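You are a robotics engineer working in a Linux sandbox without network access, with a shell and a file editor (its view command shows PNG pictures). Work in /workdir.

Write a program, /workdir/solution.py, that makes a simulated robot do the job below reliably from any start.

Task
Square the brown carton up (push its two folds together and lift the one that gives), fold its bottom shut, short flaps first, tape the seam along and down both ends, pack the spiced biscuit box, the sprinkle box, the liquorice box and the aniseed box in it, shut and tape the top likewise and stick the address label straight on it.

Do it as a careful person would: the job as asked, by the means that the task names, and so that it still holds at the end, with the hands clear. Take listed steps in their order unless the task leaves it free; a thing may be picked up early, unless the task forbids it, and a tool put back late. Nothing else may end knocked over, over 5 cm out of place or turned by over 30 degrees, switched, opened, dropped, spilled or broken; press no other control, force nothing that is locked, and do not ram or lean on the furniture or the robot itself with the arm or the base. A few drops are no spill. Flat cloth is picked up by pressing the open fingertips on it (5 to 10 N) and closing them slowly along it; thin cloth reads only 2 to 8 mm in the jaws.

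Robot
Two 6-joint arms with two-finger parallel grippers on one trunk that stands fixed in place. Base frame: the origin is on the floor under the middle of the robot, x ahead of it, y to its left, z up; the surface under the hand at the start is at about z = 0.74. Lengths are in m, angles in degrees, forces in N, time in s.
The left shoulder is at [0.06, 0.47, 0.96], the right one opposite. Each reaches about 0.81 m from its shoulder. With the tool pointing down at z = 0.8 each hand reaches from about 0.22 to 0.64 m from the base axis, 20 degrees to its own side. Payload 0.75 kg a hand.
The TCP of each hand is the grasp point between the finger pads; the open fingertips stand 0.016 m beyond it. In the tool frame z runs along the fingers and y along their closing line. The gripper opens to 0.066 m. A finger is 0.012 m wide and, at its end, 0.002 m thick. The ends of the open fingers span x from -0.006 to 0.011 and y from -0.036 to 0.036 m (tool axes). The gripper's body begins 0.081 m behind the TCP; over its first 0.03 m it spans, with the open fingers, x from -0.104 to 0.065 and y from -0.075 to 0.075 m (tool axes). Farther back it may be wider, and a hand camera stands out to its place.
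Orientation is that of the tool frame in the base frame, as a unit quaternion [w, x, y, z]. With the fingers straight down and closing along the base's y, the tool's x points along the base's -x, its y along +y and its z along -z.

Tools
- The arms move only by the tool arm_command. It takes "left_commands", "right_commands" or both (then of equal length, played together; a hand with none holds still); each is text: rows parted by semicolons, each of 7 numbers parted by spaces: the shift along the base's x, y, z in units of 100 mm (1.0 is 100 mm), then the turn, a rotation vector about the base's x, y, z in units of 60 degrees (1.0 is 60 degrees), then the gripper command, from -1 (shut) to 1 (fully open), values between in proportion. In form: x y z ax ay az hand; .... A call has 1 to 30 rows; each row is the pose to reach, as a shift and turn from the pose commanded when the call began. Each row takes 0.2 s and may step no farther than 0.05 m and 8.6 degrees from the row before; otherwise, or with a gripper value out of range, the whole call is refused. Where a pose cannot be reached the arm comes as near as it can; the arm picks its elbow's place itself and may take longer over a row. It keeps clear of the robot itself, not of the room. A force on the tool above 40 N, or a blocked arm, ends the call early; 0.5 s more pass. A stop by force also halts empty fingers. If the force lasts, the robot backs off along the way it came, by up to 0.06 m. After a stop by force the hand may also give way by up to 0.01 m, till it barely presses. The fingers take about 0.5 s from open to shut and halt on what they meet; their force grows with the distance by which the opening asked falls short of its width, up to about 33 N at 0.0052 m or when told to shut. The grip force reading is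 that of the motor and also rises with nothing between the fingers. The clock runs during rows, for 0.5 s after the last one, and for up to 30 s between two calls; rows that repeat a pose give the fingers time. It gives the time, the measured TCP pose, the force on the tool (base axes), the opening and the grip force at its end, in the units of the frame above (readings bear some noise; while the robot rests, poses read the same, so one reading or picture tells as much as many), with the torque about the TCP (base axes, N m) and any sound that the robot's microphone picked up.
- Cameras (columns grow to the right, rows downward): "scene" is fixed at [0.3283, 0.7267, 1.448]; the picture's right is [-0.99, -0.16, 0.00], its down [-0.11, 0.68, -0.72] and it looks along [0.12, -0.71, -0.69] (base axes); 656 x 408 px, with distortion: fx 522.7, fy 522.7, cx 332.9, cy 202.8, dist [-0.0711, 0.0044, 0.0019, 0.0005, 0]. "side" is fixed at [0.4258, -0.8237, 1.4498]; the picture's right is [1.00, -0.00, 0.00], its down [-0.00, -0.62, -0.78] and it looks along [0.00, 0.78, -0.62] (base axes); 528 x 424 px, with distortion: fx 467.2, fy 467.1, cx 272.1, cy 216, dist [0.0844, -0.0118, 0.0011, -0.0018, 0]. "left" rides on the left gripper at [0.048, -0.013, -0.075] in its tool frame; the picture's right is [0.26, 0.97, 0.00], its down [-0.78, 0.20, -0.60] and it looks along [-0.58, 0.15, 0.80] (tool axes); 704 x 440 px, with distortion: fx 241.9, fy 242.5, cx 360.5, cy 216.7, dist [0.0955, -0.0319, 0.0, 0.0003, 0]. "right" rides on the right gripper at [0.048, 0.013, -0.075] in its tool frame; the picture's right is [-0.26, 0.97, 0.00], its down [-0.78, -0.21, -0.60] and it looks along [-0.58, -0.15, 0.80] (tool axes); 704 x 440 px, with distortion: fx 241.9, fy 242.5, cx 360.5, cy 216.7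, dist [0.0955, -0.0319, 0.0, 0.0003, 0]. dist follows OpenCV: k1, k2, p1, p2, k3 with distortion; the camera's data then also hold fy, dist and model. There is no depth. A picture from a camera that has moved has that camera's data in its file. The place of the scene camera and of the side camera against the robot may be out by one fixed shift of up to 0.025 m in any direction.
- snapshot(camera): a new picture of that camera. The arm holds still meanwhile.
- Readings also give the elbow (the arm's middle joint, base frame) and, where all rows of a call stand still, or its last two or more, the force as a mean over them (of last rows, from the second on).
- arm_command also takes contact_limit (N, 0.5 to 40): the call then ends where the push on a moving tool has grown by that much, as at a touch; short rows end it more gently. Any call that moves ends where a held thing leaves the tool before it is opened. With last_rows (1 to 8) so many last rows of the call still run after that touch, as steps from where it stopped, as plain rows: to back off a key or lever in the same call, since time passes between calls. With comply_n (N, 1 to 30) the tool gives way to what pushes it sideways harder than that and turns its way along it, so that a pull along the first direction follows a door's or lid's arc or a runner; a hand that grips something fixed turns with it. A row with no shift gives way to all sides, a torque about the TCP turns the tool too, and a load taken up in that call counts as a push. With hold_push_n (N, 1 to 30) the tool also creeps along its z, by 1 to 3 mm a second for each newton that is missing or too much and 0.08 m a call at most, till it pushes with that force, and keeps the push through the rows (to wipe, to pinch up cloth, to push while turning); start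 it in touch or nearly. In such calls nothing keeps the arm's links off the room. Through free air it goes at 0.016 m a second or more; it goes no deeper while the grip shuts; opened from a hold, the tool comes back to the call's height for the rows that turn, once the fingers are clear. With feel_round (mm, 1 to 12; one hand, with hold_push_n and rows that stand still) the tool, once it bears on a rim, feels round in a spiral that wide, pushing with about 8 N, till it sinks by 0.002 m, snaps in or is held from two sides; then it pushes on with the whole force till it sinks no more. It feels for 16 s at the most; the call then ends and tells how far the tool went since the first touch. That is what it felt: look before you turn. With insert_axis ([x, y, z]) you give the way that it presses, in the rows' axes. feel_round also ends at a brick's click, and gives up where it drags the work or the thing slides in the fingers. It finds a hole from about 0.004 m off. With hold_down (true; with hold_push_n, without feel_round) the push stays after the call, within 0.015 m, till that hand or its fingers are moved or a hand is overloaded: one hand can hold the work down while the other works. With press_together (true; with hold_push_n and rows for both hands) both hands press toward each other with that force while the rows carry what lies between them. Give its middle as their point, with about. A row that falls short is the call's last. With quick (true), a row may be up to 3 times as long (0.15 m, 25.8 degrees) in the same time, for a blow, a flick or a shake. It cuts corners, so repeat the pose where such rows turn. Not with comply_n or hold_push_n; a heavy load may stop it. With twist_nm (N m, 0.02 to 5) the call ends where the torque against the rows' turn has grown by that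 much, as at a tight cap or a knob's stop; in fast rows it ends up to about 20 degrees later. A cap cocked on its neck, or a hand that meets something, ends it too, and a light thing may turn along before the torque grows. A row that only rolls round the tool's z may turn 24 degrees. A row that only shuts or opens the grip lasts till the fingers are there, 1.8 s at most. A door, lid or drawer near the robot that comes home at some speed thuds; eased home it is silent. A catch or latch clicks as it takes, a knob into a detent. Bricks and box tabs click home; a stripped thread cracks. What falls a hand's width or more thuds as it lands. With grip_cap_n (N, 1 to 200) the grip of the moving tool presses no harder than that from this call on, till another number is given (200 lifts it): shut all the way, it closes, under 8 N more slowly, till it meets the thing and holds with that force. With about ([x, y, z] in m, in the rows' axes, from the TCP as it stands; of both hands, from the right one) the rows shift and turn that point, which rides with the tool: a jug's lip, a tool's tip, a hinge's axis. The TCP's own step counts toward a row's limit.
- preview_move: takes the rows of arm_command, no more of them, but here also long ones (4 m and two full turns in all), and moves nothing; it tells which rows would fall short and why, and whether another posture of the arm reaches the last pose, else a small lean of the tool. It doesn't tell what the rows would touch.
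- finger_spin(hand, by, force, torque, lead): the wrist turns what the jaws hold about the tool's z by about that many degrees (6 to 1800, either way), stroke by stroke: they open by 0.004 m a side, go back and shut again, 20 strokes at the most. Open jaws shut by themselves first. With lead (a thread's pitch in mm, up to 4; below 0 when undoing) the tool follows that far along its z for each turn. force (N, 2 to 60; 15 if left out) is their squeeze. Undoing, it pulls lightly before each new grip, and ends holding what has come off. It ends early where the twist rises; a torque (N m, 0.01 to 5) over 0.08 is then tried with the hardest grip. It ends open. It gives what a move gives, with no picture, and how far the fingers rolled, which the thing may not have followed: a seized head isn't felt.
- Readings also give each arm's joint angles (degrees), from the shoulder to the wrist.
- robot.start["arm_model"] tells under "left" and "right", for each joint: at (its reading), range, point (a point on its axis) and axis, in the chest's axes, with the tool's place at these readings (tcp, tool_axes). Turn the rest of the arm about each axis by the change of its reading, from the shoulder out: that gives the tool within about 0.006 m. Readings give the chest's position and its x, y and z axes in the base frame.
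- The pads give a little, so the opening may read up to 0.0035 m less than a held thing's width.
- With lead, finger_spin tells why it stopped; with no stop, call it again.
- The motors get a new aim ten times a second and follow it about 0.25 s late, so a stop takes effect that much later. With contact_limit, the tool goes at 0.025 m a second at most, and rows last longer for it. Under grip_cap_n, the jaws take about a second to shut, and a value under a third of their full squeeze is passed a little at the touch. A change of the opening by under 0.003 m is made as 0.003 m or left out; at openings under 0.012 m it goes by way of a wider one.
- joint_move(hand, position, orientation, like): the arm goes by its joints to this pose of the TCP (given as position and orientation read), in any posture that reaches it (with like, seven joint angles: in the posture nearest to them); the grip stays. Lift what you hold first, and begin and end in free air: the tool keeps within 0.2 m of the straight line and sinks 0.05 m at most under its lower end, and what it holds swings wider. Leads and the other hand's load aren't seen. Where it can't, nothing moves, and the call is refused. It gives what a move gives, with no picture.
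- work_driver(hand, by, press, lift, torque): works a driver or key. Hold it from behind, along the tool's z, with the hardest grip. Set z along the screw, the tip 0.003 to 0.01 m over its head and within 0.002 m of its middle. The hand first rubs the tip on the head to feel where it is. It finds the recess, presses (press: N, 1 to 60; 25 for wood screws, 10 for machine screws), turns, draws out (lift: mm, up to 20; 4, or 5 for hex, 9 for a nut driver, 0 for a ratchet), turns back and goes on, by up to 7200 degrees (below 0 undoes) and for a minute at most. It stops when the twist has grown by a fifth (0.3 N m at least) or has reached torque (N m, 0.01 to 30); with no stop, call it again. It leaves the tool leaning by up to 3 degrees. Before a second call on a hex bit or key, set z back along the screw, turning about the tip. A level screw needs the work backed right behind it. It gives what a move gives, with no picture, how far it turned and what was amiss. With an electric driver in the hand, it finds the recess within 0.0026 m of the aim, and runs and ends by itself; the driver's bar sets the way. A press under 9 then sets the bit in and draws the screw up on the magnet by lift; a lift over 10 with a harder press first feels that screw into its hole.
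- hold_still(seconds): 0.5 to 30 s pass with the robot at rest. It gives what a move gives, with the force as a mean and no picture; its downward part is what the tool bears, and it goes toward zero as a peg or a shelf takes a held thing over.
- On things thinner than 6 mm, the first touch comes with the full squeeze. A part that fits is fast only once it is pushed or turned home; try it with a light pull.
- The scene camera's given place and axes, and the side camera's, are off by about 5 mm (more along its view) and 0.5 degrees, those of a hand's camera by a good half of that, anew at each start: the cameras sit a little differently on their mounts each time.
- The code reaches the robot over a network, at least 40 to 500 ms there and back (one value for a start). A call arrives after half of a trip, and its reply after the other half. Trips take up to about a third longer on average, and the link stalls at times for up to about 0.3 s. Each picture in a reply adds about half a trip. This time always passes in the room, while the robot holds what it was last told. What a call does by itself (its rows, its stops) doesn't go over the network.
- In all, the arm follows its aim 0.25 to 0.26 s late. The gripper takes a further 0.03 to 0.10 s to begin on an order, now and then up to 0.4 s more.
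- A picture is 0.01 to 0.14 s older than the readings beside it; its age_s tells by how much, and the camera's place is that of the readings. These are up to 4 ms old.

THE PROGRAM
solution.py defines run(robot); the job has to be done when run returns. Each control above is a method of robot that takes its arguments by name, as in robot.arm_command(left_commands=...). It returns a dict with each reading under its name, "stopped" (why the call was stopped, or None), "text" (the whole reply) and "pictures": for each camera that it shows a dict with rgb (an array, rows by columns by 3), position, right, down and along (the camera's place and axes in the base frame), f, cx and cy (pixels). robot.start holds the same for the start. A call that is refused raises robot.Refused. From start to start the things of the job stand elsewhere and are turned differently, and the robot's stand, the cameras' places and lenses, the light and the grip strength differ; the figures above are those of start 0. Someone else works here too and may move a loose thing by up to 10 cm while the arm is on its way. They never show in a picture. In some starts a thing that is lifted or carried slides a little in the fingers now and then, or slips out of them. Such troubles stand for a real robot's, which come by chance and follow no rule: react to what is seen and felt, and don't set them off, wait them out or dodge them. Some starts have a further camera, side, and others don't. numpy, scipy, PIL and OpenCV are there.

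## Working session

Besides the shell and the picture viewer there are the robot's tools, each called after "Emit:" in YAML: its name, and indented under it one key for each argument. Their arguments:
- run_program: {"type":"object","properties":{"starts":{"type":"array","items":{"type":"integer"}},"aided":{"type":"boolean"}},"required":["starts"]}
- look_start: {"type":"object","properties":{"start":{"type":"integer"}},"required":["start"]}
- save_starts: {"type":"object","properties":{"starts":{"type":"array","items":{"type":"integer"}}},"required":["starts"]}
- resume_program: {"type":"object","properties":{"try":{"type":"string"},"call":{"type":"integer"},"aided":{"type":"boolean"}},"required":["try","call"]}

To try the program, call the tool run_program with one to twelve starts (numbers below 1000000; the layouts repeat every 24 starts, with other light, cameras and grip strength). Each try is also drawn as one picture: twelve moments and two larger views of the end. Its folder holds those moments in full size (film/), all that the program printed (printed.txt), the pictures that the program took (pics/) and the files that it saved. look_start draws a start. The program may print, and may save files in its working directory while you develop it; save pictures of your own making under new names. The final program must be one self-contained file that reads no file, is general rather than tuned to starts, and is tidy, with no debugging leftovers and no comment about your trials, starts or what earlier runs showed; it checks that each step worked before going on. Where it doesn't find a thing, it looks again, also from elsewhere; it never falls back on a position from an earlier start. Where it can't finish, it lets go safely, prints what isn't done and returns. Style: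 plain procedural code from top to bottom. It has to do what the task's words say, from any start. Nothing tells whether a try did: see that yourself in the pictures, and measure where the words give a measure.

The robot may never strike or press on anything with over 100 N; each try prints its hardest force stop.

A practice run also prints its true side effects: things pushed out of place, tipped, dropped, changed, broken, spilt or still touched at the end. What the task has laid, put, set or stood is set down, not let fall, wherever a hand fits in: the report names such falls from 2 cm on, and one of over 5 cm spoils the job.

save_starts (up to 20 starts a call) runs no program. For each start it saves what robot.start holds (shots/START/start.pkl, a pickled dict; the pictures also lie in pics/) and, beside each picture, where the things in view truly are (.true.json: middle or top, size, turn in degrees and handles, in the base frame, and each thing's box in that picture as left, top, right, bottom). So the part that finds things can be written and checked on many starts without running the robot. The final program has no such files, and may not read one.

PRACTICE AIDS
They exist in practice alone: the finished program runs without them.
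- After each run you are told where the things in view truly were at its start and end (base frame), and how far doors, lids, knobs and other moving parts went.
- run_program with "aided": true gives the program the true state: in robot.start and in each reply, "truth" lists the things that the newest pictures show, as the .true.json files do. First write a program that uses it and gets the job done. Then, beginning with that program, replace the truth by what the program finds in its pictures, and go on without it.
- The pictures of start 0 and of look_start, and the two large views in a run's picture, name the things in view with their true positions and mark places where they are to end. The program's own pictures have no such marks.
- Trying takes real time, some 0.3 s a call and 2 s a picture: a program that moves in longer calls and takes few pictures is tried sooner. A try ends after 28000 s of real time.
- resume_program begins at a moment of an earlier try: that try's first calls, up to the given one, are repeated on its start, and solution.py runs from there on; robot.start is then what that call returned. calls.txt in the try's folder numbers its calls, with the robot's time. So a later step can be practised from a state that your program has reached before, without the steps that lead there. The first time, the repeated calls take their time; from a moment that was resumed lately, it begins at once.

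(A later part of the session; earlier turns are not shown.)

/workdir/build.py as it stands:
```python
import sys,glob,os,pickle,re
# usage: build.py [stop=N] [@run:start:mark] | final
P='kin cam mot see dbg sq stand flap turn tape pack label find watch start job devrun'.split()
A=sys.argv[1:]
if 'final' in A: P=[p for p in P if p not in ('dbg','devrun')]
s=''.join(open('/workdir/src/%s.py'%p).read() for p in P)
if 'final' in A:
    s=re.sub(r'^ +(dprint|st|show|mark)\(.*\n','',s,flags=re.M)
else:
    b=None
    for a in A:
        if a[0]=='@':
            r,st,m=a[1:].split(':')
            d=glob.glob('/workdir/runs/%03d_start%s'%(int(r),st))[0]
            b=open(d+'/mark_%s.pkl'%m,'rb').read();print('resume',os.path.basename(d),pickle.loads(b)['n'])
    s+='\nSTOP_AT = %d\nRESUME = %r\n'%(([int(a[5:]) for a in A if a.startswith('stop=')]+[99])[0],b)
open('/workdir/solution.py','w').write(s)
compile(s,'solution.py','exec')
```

```bash
cd /workdir && python3 build.py && wc -l solution.py src/*.py && ls runs | tail -5
```

```text
  2390 solution.py
    29 src/cam.py
    60 src/dbg.py
    46 src/devrun.py
    39 src/e1.py
    31 src/e2.py
    19 src/e3.py
     8 src/e4.py
   260 src/find.py
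   135 src/flap.py
    43 src/job.py
   161 src/kin.py
    88 src/label.py
   331 src/mot.py
   314 src/pack.py
   228 src/see.py
   117 src/sq.py
    38 src/stand.py
    66 src/start.py
   260 src/tape.py
    97 src/turn.py
   114 src/watch.py
    46 src/x0.py
    28 src/xlib.py
  4948 total
135_start36
136_start36
137_start36
138_start36
139_start36
```

Emit:
run_program:
  starts: [73,75,77,79,83,85,86,87,88,89,94,95]
  aided: true

```text
start 73: the program ran to its end; ended at 1415 s after 819 calls; force stops 1, the hardest at 48 N; side effects: none; picture: runs/140_start73/film.png
truly, at the start (base frame, m): brown carton middle [0.443, -0.025, 0.742], turned -90.0 degrees; spiced biscuit box middle [0.308, 0.314, 0.76], turned -50.0 degrees; brown carton inside top [0.398, -0.026, 0.828], turned -90.0 degrees; sprinkle box middle [0.504, 0.273, 0.76], turned -170.0 degrees; liquorice box middle [0.554, 0.166, 0.755], turned -30.0 degrees; aniseed box middle [0.28, 0.123, 0.756], turned 32.0 degrees; address label middle [0.705, -0.366, 0.815], turned -78.0 degrees; brown carton left bottom flap middle [0.353, 0.009, 0.749], turned to 0.0 degrees (shut 90.0, open 0.0); brown carton left wall middle [0.442, 0.01, 0.749], turned to 2.0 degrees (shut 90.0, open 0.0); brown carton front bottom flap middle [0.349, -0.026, 0.742], turned to 0.0 degrees (shut 90.0, open 0.0); brown carton left top flap middle [0.532, 0.011, 0.749], turned to 0.0 degrees (shut 90.0, open 0.0); brown carton back bottom flap middle [0.35, -0.196, 0.752], turned to 0.0 degrees (shut 90.0, open 0.0); brown carton front top flap middle [0.537, -0.025, 0.742], turned to 0.0 degrees (shut 90.0, open 0.0); brown carton back wall middle [0.444, -0.195, 0.752], turned to 178.0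 degrees (shut 90.0, open 0.0); brown carton back top flap middle [0.538, -0.194, 0.752], turned to 0.0 degrees (shut 90.0, open 0.0)
truly, at the end (base frame, m): brown carton middle [0.463, -0.028, 0.792], turned -66.0 degrees; address label middle [0.342, -0.086, 0.845], turned 25.0 degrees; brown carton right top flap middle [0.416, -0.137, 0.837], turned to 93.5 degrees (shut 90.0, open 0.0); brown carton right wall middle [0.434, -0.176, 0.792], turned to 88.9 degrees (shut 90.0, open 0.0); brown carton back top flap middle [0.345, -0.085, 0.843], turned to 90.2 degrees (shut 90.0, open 0.0); blue tape gun middle [0.413, -0.387, 0.769], turned -1.0 degrees; brown carton back wall middle [0.306, -0.102, 0.792], turned to 91.1 degrees (shut 90.0, open 0.0); brown carton front top flap middle [0.423, -0.046, 0.843], turned to 90.2 degrees (shut 90.0, open 0.0); brown carton left wall middle [0.334, 0.046, 0.792], turned to 88.9 degrees (shut 90.0, open 0.0); brown carton left top flap middle [0.352, 0.007, 0.839], turned to 89.9 degrees (shut 90.0, open 0.0)
truly, parts that move: brown carton left bottom flap turns from 90 (shut) to 0 (open) degrees: 0 at the start, 0 to 104.9 on the way, 89.7 at the end; brown carton left wall turns from 90 (shut) to 0 (open) degrees: 2 at the start, 2 to 135 on the way, 88.9 at the end; brown carton front bottom flap turns from 90 (shut) to 0 (open) degrees: 0 at the start, -3.2 to 90.3 on the way, 90 at the end; brown carton left top flap turns from 90 (shut) to 0 (open) degrees: 0 at the start, 0 to 99.5 on the way, 89.9 at the end; brown carton back bottom flap turns from 90 (shut) to 0 (open) degrees: 0 at the start, -13.5 to 90.3 on the way, 90 at the end; brown carton front top flap turns from 90 (shut) to 0 (open) degrees: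 0 at the start, -4.7 to 90.3 on the way, 90.2 at the end; brown carton back wall turns from 90 (shut) to 0 (open) degrees: 178 at the start, 45 to 178 on the way, 91.1 at the end; brown carton back top flap turns from 90 (shut) to 0 (open) degrees: 0 at the start, -9.1 to 90.3 on the way, 90.2 at the end
all done

start 75: the program ran to its end; ended at 1673 s after 1085 calls; force stops 4, the hardest at 47 N; side effects: none; picture: runs/140_start75/film.png
truly, at the start (base frame, m): brown carton middle [0.4, -0.06, 0.742], turned -88.0 degrees; spiced biscuit box middle [0.321, 0.332, 0.76], turned 136.0 degrees; brown carton inside top [0.355, -0.062, 0.828], turned -88.0 degrees; sprinkle box middle [0.588, 0.234, 0.76], turned -176.0 degrees; liquorice box middle [0.504, 0.333, 0.755], turned 80.0 degrees; aniseed box middle [0.418, 0.187, 0.756], turned 37.0 degrees; address label middle [0.663, -0.327, 0.815], turned -79.0 degrees; brown carton left bottom flap middle [0.308, -0.029, 0.749], turned to 0.0 degrees (shut 90.0, open 0.0); brown carton front bottom flap middle [0.306, -0.064, 0.742], turned to 0.0 degrees (shut 90.0, open 0.0); brown carton left wall middle [0.398, -0.025, 0.749], turned to 2.0 degrees (shut 90.0, open 0.0); brown carton back bottom flap middle [0.312, -0.234, 0.752], turned to 0.0 degrees (shut 90.0, open 0.0); brown carton left top flap middle [0.488, -0.022, 0.749], turned to 0.0 degrees (shut 90.0, open 0.0); brown carton back wall middle [0.406, -0.23, 0.752], turned to 178.0 degrees (shut 90.0, open 0.0); brown carton right bottom flap middle [0.318, -0.269, 0.745], turned to -0.0 degrees (shut 90.0, open 0.0); brown carton front top flap middle [0.493, -0.057, 0.742], turned to 0.0 degrees (shut 90.0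, open 0.0); brown carton right wall middle [0.408, -0.265, 0.745], turned to 2.0 degrees (shut 90.0, open 0.0)
truly, at the end (base frame, m): brown carton middle [0.467, -0.009, 0.792], turned -66.0 degrees; address label middle [0.348, -0.062, 0.845], turned 25.0 degrees; brown carton right top flap middle [0.42, -0.118, 0.839], turned to 89.9 degrees (shut 90.0, open 0.0); brown carton right wall middle [0.438, -0.157, 0.792], turned to 88.9 degrees (shut 90.0, open 0.0); brown carton back top flap middle [0.349, -0.065, 0.843], turned to 90.2 degrees (shut 90.0, open 0.0); blue tape gun middle [0.41, -0.455, 0.769], turned 5.0 degrees; brown carton back wall middle [0.31, -0.082, 0.792], turned to 91.1 degrees (shut 90.0, open 0.0); brown carton left wall middle [0.339, 0.066, 0.792], turned to 88.9 degrees (shut 90.0, open 0.0); brown carton left top flap middle [0.357, 0.027, 0.839], turned to 89.9 degrees (shut 90.0, open 0.0); brown carton front top flap middle [0.428, -0.026, 0.843], turned to 90.2 degrees (shut 90.0, open 0.0); label feeder middle [0.689, -0.322, 0.777], turned -79.0 degrees
truly, parts that move: brown carton left bottom flap turns from 90 (shut) to 0 (open) degrees: 0 at the start, 0 to 99.9 on the way, 89.7 at the end; brown carton front bottom flap turns from 90 (shut) to 0 (open) degrees: 0 at the start, -2.4 to 90.3 on the way, 90 at the end; brown carton left wall turns from 90 (shut) to 0 (open) degrees: 2 at the start, 2 to 135 on the way, 88.9 at the end; brown carton back bottom flap turns from 90 (shut) to 0 (open) degrees: 0 at the start, -13.3 to 90.3 on the way, 90 at the end; brown carton left top flap turns from 90 (shut) to 0 (open) degrees: 0 at the start, -0.1 to 94.5 on the way, 89.9 at the end; brown carton back wall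 turns from 90 (shut) to 0 (open) degrees: 178 at the start, 45 to 178 on the way, 91.1 at the end; brown carton right bottom flap turns from 90 (shut) to 0 (open) degrees: -0 at the start, -0 to 155.3 on the way, 89.7 at the end; brown carton front top flap turns from 90 (shut) to 0 (open) degrees: 0 at the start, -3.1 to 90.3 on the way, 90.2 at the end
all done

start 77: the program ran to its end; ended at 1438 s after 794 calls; force stops 0; side effects: none; picture: runs/140_start77/film.png
truly, at the start (base frame, m): brown carton middle [0.377, -0.022, 0.742], turned -82.0 degrees; spiced biscuit box middle [0.276, 0.294, 0.76], turned -112.0 degrees; brown carton inside top [0.332, -0.028, 0.828], turned -82.0 degrees; sprinkle box middle [0.422, 0.207, 0.76], turned 96.0 degrees; liquorice box middle [0.418, 0.416, 0.755], turned 61.0 degrees; aniseed box middle [0.536, 0.168, 0.756], turned 174.0 degrees; address label middle [0.596, -0.334, 0.815], turned -103.0 degrees; brown carton back bottom flap middle [0.308, -0.203, 0.752], turned to 0.0 degrees (shut 90.0, open 0.0); brown carton back wall middle [0.401, -0.19, 0.752], turned to 178.0 degrees (shut 90.0, open 0.0); brown carton front bottom flap middle [0.284, -0.035, 0.742], turned to 0.0 degrees (shut 90.0, open 0.0); brown carton right bottom flap middle [0.317, -0.237, 0.745], turned to -0.0 degrees (shut 90.0, open 0.0); brown carton right wall middle [0.406, -0.225, 0.745], turned to 2.0 degrees (shut 90.0, open 0.0); brown carton left bottom flap middle [0.283, 0.0, 0.749], turned to 0.0 degrees (shut 90.0, open 0.0); brown carton left wall middle [0.372, 0.013, 0.749], turned to 2.0 degrees (shut 90.0, open 0.0); brown carton back top flap middle [0.494, -0.177, 0.752], turned to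 0.0 degrees (shut 90.0, open 0.0); brown carton left top flap middle [0.461, 0.026, 0.749], turned to 0.0 degrees (shut 90.0, open 0.0)
truly, at the end (base frame, m): brown carton middle [0.464, -0.024, 0.792], turned -68.0 degrees; address label middle [0.342, -0.076, 0.845], turned 22.0 degrees; brown carton right top flap middle [0.413, -0.132, 0.837], turned to 92.5 degrees (shut 90.0, open 0.0); brown carton right wall middle [0.43, -0.172, 0.792], turned to 88.9 degrees (shut 90.0, open 0.0); blue tape gun middle [0.369, -0.409, 0.769], turned -3.0 degrees; brown carton back top flap middle [0.344, -0.077, 0.843], turned to 90.2 degrees (shut 90.0, open 0.0); brown carton back wall middle [0.305, -0.093, 0.792], turned to 91.1 degrees (shut 90.0, open 0.0); brown carton front top flap middle [0.424, -0.041, 0.843], turned to 90.2 degrees (shut 90.0, open 0.0); brown carton left wall middle [0.338, 0.054, 0.792], turned to 88.9 degrees (shut 90.0, open 0.0); brown carton left top flap middle [0.355, 0.014, 0.839], turned to 89.9 degrees (shut 90.0, open 0.0); label feeder middle [0.621, -0.34, 0.777], turned -103.0 degrees
truly, parts that move: brown carton back bottom flap turns from 90 (shut) to 0 (open) degrees: 0 at the start, -14.8 to 90.3 on the way, 90 at the end; brown carton back wall turns from 90 (shut) to 0 (open) degrees: 178 at the start, 45 to 178 on the way, 91.1 at the end; brown carton front bottom flap turns from 90 (shut) to 0 (open) degrees: 0 at the start, -2.6 to 90.3 on the way, 90.1 at the end; brown carton right bottom flap turns from 90 (shut) to 0 (open) degrees: -0 at the start, -0.1 to 143.6 on the way, 89.7 at the end; brown carton right wall turns from 90 (shut) to 0 (open) degrees: 2 at the start, 2 to 135 on the way, 88.9 at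 the end; brown carton left bottom flap turns from 90 (shut) to 0 (open) degrees: 0 at the start, 0 to 98 on the way, 89.7 at the end; brown carton left wall turns from 90 (shut) to 0 (open) degrees: 2 at the start, 2 to 135 on the way, 88.9 at the end; brown carton back top flap turns from 90 (shut) to 0 (open) degrees: 0 at the start, -9.5 to 90.3 on the way, 90.2 at the end
all done

start 79: the program ran to its end; ended at 894 s after 540 calls; force stops 0; side effects: none; picture: runs/140_start79/film.png
truly, at the start (base frame, m): brown carton middle [0.496, -0.112, 0.742], turned -95.0 degrees; spiced biscuit box middle [0.43, 0.343, 0.76], turned -55.0 degrees; brown carton inside top [0.452, -0.108, 0.828], turned -95.0 degrees; sprinkle box middle [0.399, 0.182, 0.76], turned -74.0 degrees; liquorice box middle [0.64, 0.105, 0.755], turned -92.0 degrees; aniseed box middle [0.625, 0.239, 0.756], turned 71.0 degrees; address label middle [0.771, -0.378, 0.815], turned -94.0 degrees; brown carton front bottom flap middle [0.403, -0.104, 0.742], turned to 0.0 degrees (shut 90.0, open 0.0); brown carton left bottom flap middle [0.409, -0.069, 0.749], turned to 0.0 degrees (shut 90.0, open 0.0); brown carton back bottom flap middle [0.388, -0.273, 0.752], turned to 0.0 degrees (shut 90.0, open 0.0); brown carton left wall middle [0.499, -0.077, 0.749], turned to 2.0 degrees (shut 90.0, open 0.0); brown carton back wall middle [0.482, -0.281, 0.752], turned to 178.0 degrees (shut 90.0, open 0.0); brown carton left top flap middle [0.589, -0.084, 0.749], turned to 0.0 degrees (shut 90.0, open 0.0); brown carton front top flap middle [0.59, -0.12, 0.742], turned to 0.0 degrees (shut 90.0, open 0.0); brown carton back top flap middle [0.575, -0.289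, 0.752], turned to 0.0 degrees (shut 90.0, open 0.0)
truly, at the end (base frame, m): brown carton middle [0.388, -0.165, 0.876], turned -42.0 degrees; spiced biscuit box middle [0.43, 0.343, 0.76], turned -55.0 degrees; brown carton inside top [0.446, -0.1, 0.921], turned -42.0 degrees; sprinkle box middle [0.518, 0.402, 0.76], turned -39.0 degrees; liquorice box middle [0.358, 0.26, 0.755], turned -5.0 degrees; aniseed box middle [0.582, 0.28, 0.756], turned -140.0 degrees; address label middle [0.771, -0.378, 0.815], turned -94.0 degrees; brown carton front bottom flap middle [0.416, -0.132, 0.927], turned to 90.2 degrees (shut 90.0, open 0.0); brown carton right bottom flap middle [0.506, -0.153, 0.923], turned to 90.0 degrees (shut 90.0, open 0.0); brown carton left bottom flap middle [0.388, -0.049, 0.923], turned to 90.0 degrees (shut 90.0, open 0.0); brown carton right wall middle [0.537, -0.182, 0.876], turned to 89.0 degrees (shut 90.0, open 0.0); brown carton front top flap middle [0.388, -0.164, 0.783], turned to 0.7 degrees (shut 90.0, open 0.0); brown carton back bottom flap middle [0.477, -0.069, 0.927], turned to 90.3 degrees (shut 90.0, open 0.0); brown carton left wall middle [0.356, -0.019, 0.876], turned to 89.0 degrees (shut 90.0, open 0.0); brown carton right top flap middle [0.537, -0.182, 0.787], turned to -0.1 degrees (shut 90.0, open 0.0); brown carton back wall middle [0.506, -0.037, 0.876], turned to 91.0 degrees (shut 90.0, open 0.0)
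truly, parts that move: brown carton front bottom flap turns from 90 (shut) to 0 (open) degrees: 0 at the start, -3.2 to 90.3 on the way, 90.2 at the end; brown carton left bottom flap turns from 90 (shut) to 0 (open) degrees: 0 at the start, -0.1 to 99.6 on the way, 90 at the end; brown carton back bottom flap turns from 90 (shut) to 0 (open) degrees: 0 at the start, -13.2 to 90.3 on the way, 90.3 at the end; brown carton left wall turns from 90 (shut) to 0 (open) degrees: 2 at the start, 2 to 134.8 on the way, 89 at the end; brown carton back wall turns from 90 (shut) to 0 (open) degrees: 178 at the start, 45.2 to 178 on the way, 91 at the end; brown carton left top flap turns from 90 (shut) to 0 (open) degrees: 0 at the start, 0 to 0 on the way, -0 at the end; brown carton front top flap turns from 90 (shut) to 0 (open) degrees: 0 at the start, -1.2 to 1.9 on the way, 0.7 at the end; brown carton back top flap turns from 90 (shut) to 0 (open) degrees: 0 at the start, -0.5 to 8.4 on the way, 0.3 at the end
NOT DONE turn the carton over

start 83: the program ran to its end; ended at 1350 s after 746 calls; force stops 0; side effects: none; picture: runs/140_start83/film.png
truly, at the start (base frame, m): brown carton middle [0.362, 0.106, 0.742], turned -81.0 degrees; spiced biscuit box middle [0.388, 0.316, 0.76], turned 8.0 degrees; brown carton inside top [0.318, 0.099, 0.828], turned -81.0 degrees; sprinkle box middle [0.542, 0.435, 0.76], turned -15.0 degrees; liquorice box middle [0.653, 0.115, 0.755], turned -112.0 degrees; aniseed box middle [0.574, 0.249, 0.756], turned 3.0 degrees; address label middle [0.676, -0.27, 0.815], turned -86.0 degrees; brown carton left top flap middle [0.445, 0.155, 0.749], turned to 0.0 degrees (shut 90.0, open 0.0); brown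 carton left wall middle [0.356, 0.14, 0.749], turned to 2.0 degrees (shut 90.0, open 0.0); brown carton front top flap middle [0.454, 0.121, 0.742], turned to 0.0 degrees (shut 90.0, open 0.0); brown carton left bottom flap middle [0.267, 0.126, 0.749], turned to 0.0 degrees (shut 90.0, open 0.0); blue tape gun middle [0.444, -0.3, 0.769], turned -10.0 degrees
truly, at the end (base frame, m): brown carton middle [0.474, 0.019, 0.792], turned -66.0 degrees; address label middle [0.358, -0.035, 0.845], turned 23.0 degrees; blue tape gun middle [0.448, -0.296, 0.769], turned -12.0 degrees; brown carton right top flap middle [0.426, -0.089, 0.838], turned to 92.0 degrees (shut 90.0, open 0.0); brown carton left top flap middle [0.365, 0.055, 0.839], turned to 89.9 degrees (shut 90.0, open 0.0); brown carton left wall middle [0.346, 0.095, 0.792], turned to 88.8 degrees (shut 90.0, open 0.0); brown carton right wall middle [0.444, -0.129, 0.792], turned to 88.8 degrees (shut 90.0, open 0.0); brown carton back top flap middle [0.356, -0.036, 0.843], turned to 90.2 degrees (shut 90.0, open 0.0); brown carton back wall middle [0.316, -0.053, 0.792], turned to 91.2 degrees (shut 90.0, open 0.0); brown carton front top flap middle [0.435, 0.002, 0.843], turned to 90.2 degrees (shut 90.0, open 0.0)
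truly, parts that move: brown carton left top flap turns from 90 (shut) to 0 (open) degrees: 0 at the start, 0 to 97 on the way, 89.9 at the end; brown carton left wall turns from 90 (shut) to 0 (open) degrees: 2 at the start, 2 to 135 on the way, 88.8 at the end; brown carton front top flap turns from 90 (shut) to 0 (open) degrees: 0 at the start, -3.3 to 90.3 on the way, 90.2 at the end; brown carton left bottom flap turns from 90 (shut) to 0 (open) degrees: 0 at the start, 0 to 100 on the way, 89.7 at the end; brown carton right bottom flap turns from 90 (shut) to 0 (open) degrees: -0 at the start, -0 to 143.6 on the way, 89.7 at the end; brown carton right wall turns from 90 (shut) to 0 (open) degrees: 2 at the start, 2 to 90.2 on the way, 88.8 at the end; brown carton back bottom flap turns from 90 (shut) to 0 (open) degrees: 0 at the start, -15.7 to 90.3 on the way, 90 at the end; brown carton front bottom flap turns from 90 (shut) to 0 (open) degrees: 0 at the start, -2.5 to 90.3 on the way, 90 at the end
all done

start 85: the program ran to its end; ended at 1991 s after 1041 calls; force stops 0; side effects: none; picture: runs/140_start85/film.png
truly, at the start (base frame, m): brown carton middle [0.38, -0.07, 0.742], turned -80.0 degrees; spiced biscuit box middle [0.239, 0.242, 0.76], turned -103.0 degrees; brown carton inside top [0.336, -0.079, 0.828], turned -80.0 degrees; sprinkle box middle [0.375, 0.14, 0.76], turned -68.0 degrees; liquorice box middle [0.385, 0.295, 0.755], turned 22.0 degrees; aniseed box middle [0.539, 0.22, 0.756], turned 34.0 degrees; address label middle [0.627, -0.367, 0.815], turned -111.0 degrees; brown carton left bottom flap middle [0.285, -0.052, 0.749], turned to 0.0 degrees (shut 90.0, open 0.0); brown carton front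 bottom flap middle [0.288, -0.087, 0.742], turned to 0.0 degrees (shut 90.0, open 0.0); brown carton left wall middle [0.374, -0.036, 0.749], turned to 2.0 degrees (shut 90.0, open 0.0); brown carton back bottom flap middle [0.318, -0.254, 0.752], turned to 0.0 degrees (shut 90.0, open 0.0); brown carton back wall middle [0.411, -0.238, 0.752], turned to 178.0 degrees (shut 90.0, open 0.0); brown carton left top flap middle [0.462, -0.02, 0.749], turned to 0.0 degrees (shut 90.0, open 0.0); brown carton front top flap middle [0.472, -0.054, 0.742], turned to 0.0 degrees (shut 90.0, open 0.0); brown carton right bottom flap middle [0.328, -0.288, 0.745], turned to -0.0 degrees (shut 90.0, open 0.0); brown carton right wall middle [0.417, -0.272, 0.745], turned to 2.0 degrees (shut 90.0, open 0.0)
truly, at the end (base frame, m): brown carton middle [0.461, -0.025, 0.792], turned -67.0 degrees; address label middle [0.347, -0.078, 0.845], turned 22.0 degrees; brown carton right top flap middle [0.412, -0.133, 0.836], turned to 94.8 degrees (shut 90.0, open 0.0); brown carton right wall middle [0.43, -0.172, 0.792], turned to 88.9 degrees (shut 90.0, open 0.0); brown carton back top flap middle [0.343, -0.079, 0.843], turned to 90.2 degrees (shut 90.0, open 0.0); brown carton back wall middle [0.303, -0.096, 0.792], turned to 91.1 degrees (shut 90.0, open 0.0); blue tape gun middle [0.376, -0.46, 0.769], turned -27.0 degrees; brown carton front top flap middle [0.422, -0.042, 0.843], turned to 90.2 degrees (shut 90.0, open 0.0); brown carton left wall middle [0.334, 0.052, 0.792], turned to 88.9 degrees (shut 90.0, open 0.0); brown carton left top flap middle [0.352, 0.012, 0.839], turned to 89.9 degrees (shut 90.0, open 0.0); label feeder middle [0.651, -0.377, 0.777],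 turned -111.0 degrees
truly, parts that move: brown carton left bottom flap turns from 90 (shut) to 0 (open) degrees: 0 at the start, -0.6 to 102.7 on the way, 89.7 at the end; brown carton front bottom flap turns from 90 (shut) to 0 (open) degrees: 0 at the start, -2.9 to 90.3 on the way, 90 at the end; brown carton left wall turns from 90 (shut) to 0 (open) degrees: 2 at the start, 2 to 135 on the way, 88.9 at the end; brown carton back bottom flap turns from 90 (shut) to 0 (open) degrees: 0 at the start, -14 to 90.3 on the way, 90 at the end; brown carton back wall turns from 90 (shut) to 0 (open) degrees: 178 at the start, 45 to 178 on the way, 91.1 at the end; brown carton left top flap turns from 90 (shut) to 0 (open) degrees: 0 at the start, -0.8 to 100.7 on the way, 89.9 at the end; brown carton front top flap turns from 90 (shut) to 0 (open) degrees: 0 at the start, -5.3 to 90.3 on the way, 90.2 at the end; brown carton right bottom flap turns from 90 (shut) to 0 (open) degrees: -0 at the start, -0 to 143.7 on the way, 89.7 at the end
all done

start 86: the program ran to its end; ended at 1829 s after 905 calls; force stops 0; side effects: none; picture: runs/140_start86/film.png
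truly, at the start (base frame, m): brown carton middle [0.371, 0.051, 0.742], turned -94.0 degrees; spiced biscuit box middle [0.307, 0.262, 0.76], turned -134.0 degrees; brown carton inside top [0.327, 0.054, 0.828], turned -94.0 degrees; sprinkle box middle [0.384, 0.405, 0.76], turned 147.0 degrees; liquorice box middle [0.488, 0.27, 0.755], turned -97.0 degrees; aniseed box middle [0.583, 0.103, 0.756], turned -134.0 degrees; address label middle [0.629, -0.337, 0.815], turned -78.0 degrees; brown carton back wall middle [0.358, -0.118, 0.752], turned to 178.0 degrees (shut 90.0, open 0.0); brown carton back bottom flap middle [0.264, -0.111, 0.752], turned to 0.0 degrees (shut 90.0, open 0.0); brown carton back top flap middle [0.451, -0.126, 0.752], turned to 0.0 degrees (shut 90.0, open 0.0); brown carton front bottom flap middle [0.278, 0.058, 0.742], turned to 0.0 degrees (shut 90.0, open 0.0); brown carton left wall middle [0.374, 0.086, 0.749], turned to 2.0 degrees (shut 90.0, open 0.0); brown carton left bottom flap middle [0.284, 0.093, 0.749], turned to 0.0 degrees (shut 90.0, open 0.0); brown carton front top flap middle [0.465, 0.044, 0.742], turned to 0.0 degrees (shut 90.0, open 0.0); brown carton left top flap middle [0.464, 0.079, 0.749], turned to 0.0 degrees (shut 90.0, open 0.0); blue tape gun middle [0.407, -0.356, 0.769], turned -11.0 degrees
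truly, at the end (base frame, m): brown carton middle [0.462, -0.016, 0.792], turned -65.0 degrees; address label middle [0.343, -0.072, 0.845], turned 24.0 degrees; brown carton right top flap middle [0.416, -0.126, 0.837], turned to 93.5 degrees (shut 90.0, open 0.0); blue tape gun middle [0.407, -0.352, 0.769], turned -9.0 degrees; brown carton right wall middle [0.435, -0.164, 0.792], turned to 88.8 degrees (shut 90.0, open 0.0); brown carton back top flap middle [0.345, -0.073, 0.843], turned to 90.2 degrees (shut 90.0, open 0.0); brown carton back wall middle [0.306, -0.091, 0.792], turned to 91.2 degrees (shut 90.0, open 0.0); brown carton front top flap middle [0.423, -0.034, 0.843], turned to 90.2 degrees (shut 90.0, open 0.0); brown carton left wall middle [0.333, 0.057, 0.792], turned to 88.8 degrees (shut 90.0, open 0.0); brown carton left top flap middle [0.352, 0.018, 0.839], turned to 89.9 degrees (shut 90.0, open 0.0); label feeder middle [0.654, -0.331, 0.777], turned -78.0 degrees
truly, parts that move: brown carton back wall turns from 90 (shut) to 0 (open) degrees: 178 at the start, 45 to 178 on the way, 91.2 at the end; brown carton back bottom flap turns from 90 (shut) to 0 (open) degrees: 0 at the start, -14.8 to 90.3 on the way, 90 at the end; brown carton back top flap turns from 90 (shut) to 0 (open) degrees: 0 at the start, -9.4 to 90.3 on the way, 90.2 at the end; brown carton front bottom flap turns from 90 (shut) to 0 (open) degrees: 0 at the start, -2.9 to 90.3 on the way, 90 at the end; brown carton left wall turns from 90 (shut) to 0 (open) degrees: 2 at the start, 2 to 135 on the way, 88.8 at the end; brown carton left bottom flap turns from 90 (shut) to 0 (open) degrees: 0 at the start, 0 to 101.5 on the way, 89.7 at the end; brown carton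 front top flap turns from 90 (shut) to 0 (open) degrees: 0 at the start, -4 to 90.3 on the way, 90.2 at the end; brown carton left top flap turns from 90 (shut) to 0 (open) degrees: 0 at the start, 0 to 102.5 on the way, 89.9 at the end
all done

start 87: the program ran to its end; ended at 1398 s after 764 calls; force stops 0; side effects: none; picture: runs/140_start87/film.png
truly, at the start (base frame, m): brown carton middle [0.405, 0.013, 0.742], turned -77.0 degrees; spiced biscuit box middle [0.343, 0.317, 0.76], turned 86.0 degrees; brown carton inside top [0.362, 0.002, 0.828], turned -77.0 degrees; sprinkle box middle [0.541, 0.359, 0.76], turned -97.0 degrees; liquorice box middle [0.639, -0.077, 0.755], turned 131.0 degrees; aniseed box middle [0.596, 0.095, 0.756], turned -77.0 degrees; address label middle [0.713, -0.361, 0.815], turned -97.0 degrees; brown carton left wall middle [0.397, 0.047, 0.749], turned to 2.0 degrees (shut 90.0, open 0.0); brown carton left top flap middle [0.485, 0.067, 0.749], turned to 0.0 degrees (shut 90.0, open 0.0); brown carton left bottom flap middle [0.309, 0.026, 0.749], turned to 0.0 degrees (shut 90.0, open 0.0); brown carton front top flap middle [0.496, 0.034, 0.742], turned to 0.0 degrees (shut 90.0, open 0.0); brown carton front bottom flap middle [0.314, -0.009, 0.742], turned to 0.0 degrees (shut 90.0, open 0.0); brown carton back wall middle [0.444, -0.153, 0.752], turned to 178.0 degrees (shut 90.0, open 0.0); brown carton back top flap middle [0.535, -0.132, 0.752], turned to 0.0 degrees (shut 90.0, open 0.0); brown carton back bottom flap middle [0.352, -0.174, 0.752], turned to 0.0 degrees (shut 90.0, open 0.0); brown carton right wall middle [0.452, -0.187, 0.745], turned to 2.0 degrees (shut 90.0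, open 0.0)
truly, at the end (base frame, m): brown carton middle [0.455, -0.03, 0.792], turned -68.0 degrees; address label middle [0.34, -0.08, 0.845], turned 21.0 degrees; brown carton right top flap middle [0.404, -0.137, 0.837], turned to 93.0 degrees (shut 90.0, open 0.0); brown carton right wall middle [0.42, -0.177, 0.792], turned to 88.9 degrees (shut 90.0, open 0.0); brown carton back top flap middle [0.335, -0.081, 0.843], turned to 90.2 degrees (shut 90.0, open 0.0); blue tape gun middle [0.401, -0.37, 0.769], turned -14.0 degrees; brown carton back wall middle [0.295, -0.097, 0.792], turned to 91.1 degrees (shut 90.0, open 0.0); brown carton front top flap middle [0.415, -0.046, 0.843], turned to 90.2 degrees (shut 90.0, open 0.0); brown carton left wall middle [0.33, 0.05, 0.792], turned to 88.9 degrees (shut 90.0, open 0.0); brown carton left top flap middle [0.347, 0.01, 0.839], turned to 89.9 degrees (shut 90.0, open 0.0)
truly, parts that move: brown carton left wall turns from 90 (shut) to 0 (open) degrees: 2 at the start, 2 to 135 on the way, 88.9 at the end; brown carton left top flap turns from 90 (shut) to 0 (open) degrees: 0 at the start, -0.1 to 96.5 on the way, 89.9 at the end; brown carton left bottom flap turns from 90 (shut) to 0 (open) degrees: 0 at the start, 0 to 95.9 on the way, 89.7 at the end; brown carton front top flap turns from 90 (shut) to 0 (open) degrees: 0 at the start, -4.8 to 90.3 on the way, 90.2 at the end; brown carton front bottom flap turns from 90 (shut) to 0 (open) degrees: 0 at the start, -3.8 to 90.3 on the way, 90 at the end; brown carton back wall turns from 90 (shut) to 0 (open) degrees: 178 at the start, 45 to 178 on the way, 91.1 at the end; brown carton back top flap turns from 90 (shut) to 0 (open) degrees: 0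 at the start, -9.6 to 90.3 on the way, 90.2 at the end; brown carton back bottom flap turns from 90 (shut) to 0 (open) degrees: 0 at the start, -14.8 to 90.3 on the way, 90 at the end
all done

start 88: the program ran to its end; ended at 1402 s after 892 calls; force stops 0; side effects: none; picture: runs/140_start88/film.png
truly, at the start (base frame, m): brown carton middle [0.353, 0.138, 0.742], turned -87.0 degrees; spiced biscuit box middle [0.319, 0.356, 0.76], turned 107.0 degrees; brown carton inside top [0.309, 0.136, 0.828], turned -87.0 degrees; sprinkle box middle [0.485, 0.371, 0.76], turned 137.0 degrees; liquorice box middle [0.636, 0.464, 0.755], turned 47.0 degrees; aniseed box middle [0.625, 0.261, 0.756], turned -112.0 degrees; address label middle [0.683, -0.199, 0.815], turned -123.0 degrees; brown carton back wall middle [0.363, -0.032, 0.752], turned to 178.0 degrees (shut 90.0, open 0.0); brown carton back bottom flap middle [0.269, -0.037, 0.752], turned to 0.0 degrees (shut 90.0, open 0.0); brown carton right wall middle [0.365, -0.067, 0.745], turned to 2.0 degrees (shut 90.0, open 0.0); brown carton back top flap middle [0.456, -0.026, 0.752], turned to 0.0 degrees (shut 90.0, open 0.0); brown carton right bottom flap middle [0.275, -0.072, 0.745], turned to -0.0 degrees (shut 90.0, open 0.0); brown carton right top flap middle [0.455, -0.062, 0.745], turned to -0.0 degrees (shut 90.0, open 0.0); brown carton front bottom flap middle [0.26, 0.133, 0.742], turned to 0.0 degrees (shut 90.0, open 0.0); brown carton left wall middle [0.351, 0.173, 0.749], turned to 2.0 degrees (shut 90.0, open 0.0); brown carton front top flap middle [0.447, 0.143, 0.742], turned to 0.0 degrees (shut 90.0, open 0.0)
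truly, at the end (base frame, m): brown carton middle [0.46, 0.041, 0.792], turned -66.0 degrees; address label middle [0.341, -0.018, 0.845], turned 24.0 degrees; blue tape gun middle [0.432, -0.289, 0.769], turned 14.0 degrees; brown carton left top flap middle [0.35, 0.077, 0.839], turned to 90.0 degrees (shut 90.0, open 0.0); brown carton left wall middle [0.331, 0.116, 0.792], turned to 88.9 degrees (shut 90.0, open 0.0); brown carton right top flap middle [0.412, -0.068, 0.837], turned to 92.8 degrees (shut 90.0, open 0.0); brown carton right wall middle [0.43, -0.107, 0.792], turned to 88.9 degrees (shut 90.0, open 0.0); brown carton front top flap middle [0.42, 0.024, 0.843], turned to 90.2 degrees (shut 90.0, open 0.0); brown carton back top flap middle [0.342, -0.015, 0.843], turned to 90.2 degrees (shut 90.0, open 0.0); brown carton back wall middle [0.302, -0.032, 0.792], turned to 91.1 degrees (shut 90.0, open 0.0)
truly, parts that move: brown carton back wall turns from 90 (shut) to 0 (open) degrees: 178 at the start, 45 to 178 on the way, 91.1 at the end; brown carton back bottom flap turns from 90 (shut) to 0 (open) degrees: 0 at the start, -14.6 to 90.3 on the way, 90 at the end; brown carton right wall turns from 90 (shut) to 0 (open) degrees: 2 at the start, 2 to 135 on the way, 88.9 at the end; brown carton back top flap turns from 90 (shut) to 0 (open) degrees: 0 at the start, -8.7 to 90.3 on the way, 90.2 at the end; brown carton right bottom flap turns from 90 (shut) to 0 (open) degrees: -0 at the start, -0.1 to 142.7 on the way, 89.7 at the end; brown carton right top flap turns from 90 (shut) to 0 (open) degrees: -0 at the start, -0 to 172 on the way, 92.8 at the end; brown carton front bottom flap turns from 90 (shut) to 0 (open) degrees: 0 at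 the start, -3.1 to 90.3 on the way, 90 at the end; brown carton left wall turns from 90 (shut) to 0 (open) degrees: 2 at the start, 2 to 135 on the way, 88.9 at the end
all done

start 89: the program ran to its end; ended at 1525 s after 922 calls; force stops 1, the hardest at 48 N; side effects: none; picture: runs/140_start89/film.png
truly, at the start (base frame, m): brown carton middle [0.462, -0.077, 0.742], turned -89.0 degrees; spiced biscuit box middle [0.634, 0.261, 0.76], turned 125.0 degrees; brown carton inside top [0.418, -0.078, 0.828], turned -89.0 degrees; sprinkle box middle [0.31, 0.336, 0.76], turned -88.0 degrees; liquorice box middle [0.403, 0.325, 0.755], turned 63.0 degrees; aniseed box middle [0.653, 0.092, 0.756], turned -172.0 degrees; address label middle [0.665, -0.37, 0.815], turned -90.0 degrees; brown carton left bottom flap middle [0.372, -0.043, 0.749], turned to 0.0 degrees (shut 90.0, open 0.0); brown carton front bottom flap middle [0.369, -0.079, 0.742], turned to 0.0 degrees (shut 90.0, open 0.0); brown carton left wall middle [0.462, -0.042, 0.749], turned to 2.0 degrees (shut 90.0, open 0.0); brown carton back bottom flap middle [0.371, -0.248, 0.752], turned to 0.0 degrees (shut 90.0, open 0.0); brown carton left top flap middle [0.552, -0.041, 0.749], turned to 0.0 degrees (shut 90.0, open 0.0); brown carton right bottom flap middle [0.375, -0.284, 0.745], turned to -0.0 degrees (shut 90.0, open 0.0); brown carton back wall middle [0.465, -0.247, 0.752], turned to 178.0 degrees (shut 90.0, open 0.0); brown carton front top flap middle [0.556, -0.076, 0.742], turned to 0.0 degrees (shut 90.0, open 0.0); brown carton right wall middle [0.465, -0.283, 0.745], turned to 2.0 degrees (shut 90.0, open 0.0)
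truly, at the end (base frame, m): brown carton middle [0.474, -0.02, 0.792], turned -66.0 degrees; address label middle [0.353, -0.073, 0.845], turned 23.0 degrees; brown carton right top flap middle [0.426, -0.128, 0.839], turned to 90.4 degrees (shut 90.0, open 0.0); brown carton back top flap middle [0.356, -0.075, 0.843], turned to 90.2 degrees (shut 90.0, open 0.0); brown carton right wall middle [0.444, -0.168, 0.792], turned to 88.8 degrees (shut 90.0, open 0.0); brown carton back wall middle [0.316, -0.092, 0.792], turned to 91.2 degrees (shut 90.0, open 0.0); blue tape gun middle [0.467, -0.436, 0.769], turned -11.0 degrees; brown carton left wall middle [0.346, 0.056, 0.792], turned to 88.8 degrees (shut 90.0, open 0.0); brown carton front top flap middle [0.435, -0.037, 0.843], turned to 90.2 degrees (shut 90.0, open 0.0); brown carton left top flap middle [0.365, 0.016, 0.839], turned to 89.9 degrees (shut 90.0, open 0.0); label feeder middle [0.691, -0.37, 0.777], turned -90.0 degrees
truly, parts that move: brown carton left bottom flap turns from 90 (shut) to 0 (open) degrees: 0 at the start, -3.1 to 104.2 on the way, 89.7 at the end; brown carton front bottom flap turns from 90 (shut) to 0 (open) degrees: 0 at the start, -2.8 to 90.3 on the way, 90 at the end; brown carton left wall turns from 90 (shut) to 0 (open) degrees: 2 at the start, 2 to 135 on the way, 88.8 at the end; brown carton back bottom flap turns from 90 (shut) to 0 (open) degrees: 0 at the start, -12.8 to 90.3 on the way, 90.1 at the end; brown carton left top flap turns from 90 (shut) to 0 (open) degrees: 0 at the start, -0.1 to 100.2 on the way, 89.9 at the end; brown carton right bottom flap turns from 90 (shut) to 0 (open) degrees: -0 at the start, -0 to 145.2 on the way, 89.7 at the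 end; brown carton back wall turns from 90 (shut) to 0 (open) degrees: 178 at the start, 45 to 178 on the way, 91.2 at the end; brown carton front top flap turns from 90 (shut) to 0 (open) degrees: 0 at the start, -4.2 to 90.3 on the way, 90.2 at the end
all done

start 94: the program ran to its end; ended at 1138 s after 694 calls; force stops 0; side effects: none; picture: runs/140_start94/film.png
truly, at the start (base frame, m): brown carton middle [0.4, 0.085, 0.742], turned -90.0 degrees; spiced biscuit box middle [0.254, 0.381, 0.76], turned 89.0 degrees; brown carton inside top [0.355, 0.085, 0.828], turned -90.0 degrees; sprinkle box middle [0.44, 0.242, 0.76], turned -178.0 degrees; liquorice box middle [0.594, 0.269, 0.755], turned -152.0 degrees; aniseed box middle [0.532, 0.417, 0.756], turned -171.0 degrees; address label middle [0.615, -0.27, 0.815], turned -90.0 degrees; brown carton back bottom flap middle [0.306, -0.085, 0.752], turned to 0.0 degrees (shut 90.0, open 0.0); brown carton back wall middle [0.4, -0.085, 0.752], turned to 178.0 degrees (shut 90.0, open 0.0); brown carton front bottom flap middle [0.306, 0.085, 0.742], turned to 0.0 degrees (shut 90.0, open 0.0); brown carton left bottom flap middle [0.31, 0.12, 0.749], turned to 0.0 degrees (shut 90.0, open 0.0); brown carton left wall middle [0.4, 0.12, 0.749], turned to 2.0 degrees (shut 90.0, open 0.0); brown carton back top flap middle [0.494, -0.085, 0.752], turned to 0.0 degrees (shut 90.0, open 0.0); brown carton left top flap middle [0.49, 0.12, 0.749], turned to 0.0 degrees (shut 90.0, open 0.0); brown carton front top flap middle [0.494, 0.085, 0.742], turned to 0.0 degrees (shut 90.0, open 0.0); blue tape gun middle [0.409, -0.343, 0.769], turned -10.0 degrees
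truly, at the end (base frame, m): brown carton middle [0.464, -0.024, 0.792], turned -68.0 degrees; address label middle [0.336, -0.072, 0.845], turned 22.0 degrees; brown carton right top flap middle [0.413, -0.131, 0.837], turned to 92.9 degrees (shut 90.0, open 0.0); blue tape gun middle [0.406, -0.346, 0.769], turned -11.0 degrees; brown carton right wall middle [0.43, -0.171, 0.792], turned to 88.8 degrees (shut 90.0, open 0.0); brown carton back top flap middle [0.344, -0.076, 0.843], turned to 90.2 degrees (shut 90.0, open 0.0); brown carton back wall middle [0.304, -0.092, 0.792], turned to 91.2 degrees (shut 90.0, open 0.0); brown carton front top flap middle [0.424, -0.04, 0.843], turned to 90.2 degrees (shut 90.0, open 0.0); brown carton left wall middle [0.338, 0.055, 0.792], turned to 88.8 degrees (shut 90.0, open 0.0); brown carton left top flap middle [0.355, 0.015, 0.839], turned to 89.9 degrees (shut 90.0, open 0.0); label feeder middle [0.641, -0.27, 0.777], turned -90.0 degrees
truly, parts that move: brown carton back bottom flap turns from 90 (shut) to 0 (open) degrees: 0 at the start, -14.5 to 90.3 on the way, 90 at the end; brown carton back wall turns from 90 (shut) to 0 (open) degrees: 178 at the start, 45 to 178 on the way, 91.2 at the end; brown carton front bottom flap turns from 90 (shut) to 0 (open) degrees: 0 at the start, -2.9 to 90.3 on the way, 90 at the end; brown carton left bottom flap turns from 90 (shut) to 0 (open) degrees: 0 at the start, 0 to 96.9 on the way, 89.7 at the end; brown carton left wall turns from 90 (shut) to 0 (open) degrees: 2 at the start, 2 to 135 on the way, 88.8 at the end; brown carton back top flap turns from 90 (shut) to 0 (open) degrees: 0 at the start, -9.2 to 90.3 on the way, 90.2 at the end; brown carton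 left top flap turns from 90 (shut) to 0 (open) degrees: 0 at the start, 0 to 97.5 on the way, 89.9 at the end; brown carton front top flap turns from 90 (shut) to 0 (open) degrees: 0 at the start, -4.7 to 90.3 on the way, 90.2 at the end
all done

start 95: the program ran to its end; ended at 1713 s after 1105 calls; force stops 0; side effects: none; picture: runs/140_start95/film.png
truly, at the start (base frame, m): brown carton middle [0.365, -0.104, 0.742], turned -101.0 degrees; spiced biscuit box middle [0.316, 0.098, 0.76], turned 169.0 degrees; brown carton inside top [0.321, -0.096, 0.828], turned -101.0 degrees; sprinkle box middle [0.349, 0.218, 0.76], turned 91.0 degrees; liquorice box middle [0.579, 0.062, 0.755], turned 67.0 degrees; aniseed box middle [0.458, 0.17, 0.756], turned 147.0 degrees; address label middle [0.565, -0.42, 0.815], turned -90.0 degrees; brown carton back wall middle [0.333, -0.271, 0.752], turned to 178.0 degrees (shut 90.0, open 0.0); brown carton back top flap middle [0.425, -0.289, 0.752], turned to 0.0 degrees (shut 90.0, open 0.0); brown carton back bottom flap middle [0.241, -0.254, 0.752], turned to 0.0 degrees (shut 90.0, open 0.0); brown carton front top flap middle [0.457, -0.122, 0.742], turned to 0.0 degrees (shut 90.0, open 0.0); brown carton left wall middle [0.371, -0.07, 0.749], turned to 2.0 degrees (shut 90.0, open 0.0); brown carton left top flap middle [0.46, -0.087, 0.749], turned to 0.0 degrees (shut 90.0, open 0.0); brown carton front bottom flap middle [0.273, -0.087, 0.742], turned to 0.0 degrees (shut 90.0, open 0.0); brown carton left bottom flap middle [0.283, -0.053, 0.749], turned to 0.0 degrees (shut 90.0, open 0.0); blue tape gun middle [0.359, -0.493, 0.769], turned -10.0 degrees
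truly, at the end (base frame, m): brown carton middle [0.458, -0.025, 0.792], turned -67.0 degrees; address label middle [0.339, -0.079, 0.845], turned 23.0 degrees; brown carton right top flap middle [0.409, -0.134, 0.837], turned to 92.3 degrees (shut 90.0, open 0.0); brown carton right wall middle [0.427, -0.173, 0.792], turned to 88.9 degrees (shut 90.0, open 0.0); brown carton back top flap middle [0.339, -0.079, 0.843], turned to 90.2 degrees (shut 90.0, open 0.0); brown carton back wall middle [0.299, -0.096, 0.792], turned to 91.1 degrees (shut 90.0, open 0.0); brown carton front top flap middle [0.418, -0.042, 0.843], turned to 90.2 degrees (shut 90.0, open 0.0); blue tape gun middle [0.359, -0.495, 0.769], turned -11.0 degrees; brown carton left wall middle [0.331, 0.051, 0.792], turned to 88.9 degrees (shut 90.0, open 0.0); brown carton left top flap middle [0.348, 0.012, 0.839], turned to 89.9 degrees (shut 90.0, open 0.0); label feeder middle [0.591, -0.42, 0.777], turned -90.0 degrees
truly, parts that move: brown carton back wall turns from 90 (shut) to 0 (open) degrees: 178 at the start, 45 to 178 on the way, 91.1 at the end; brown carton back top flap turns from 90 (shut) to 0 (open) degrees: 0 at the start, -9.2 to 90.3 on the way, 90.2 at the end; brown carton back bottom flap turns from 90 (shut) to 0 (open) degrees: 0 at the start, -12.9 to 90.3 on the way, 90 at the end; brown carton front top flap turns from 90 (shut) to 0 (open) degrees: 0 at the start, -4.6 to 90.3 on the way, 90.2 at the end; brown carton left wall turns from 90 (shut) to 0 (open) degrees: 2 at the start, 2 to 135 on the way, 88.9 at the end; brown carton left top flap turns from 90 (shut) to 0 (open) degrees: 0 at the start, 0 to 102.7 on the way, 89.9 at the end; brown carton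 front bottom flap turns from 90 (shut) to 0 (open) degrees: 0 at the start, -2.9 to 90.3 on the way, 90 at the end; brown carton left bottom flap turns from 90 (shut) to 0 (open) degrees: 0 at the start, -0.5 to 103.7 on the way, 89.7 at the end
all done
```

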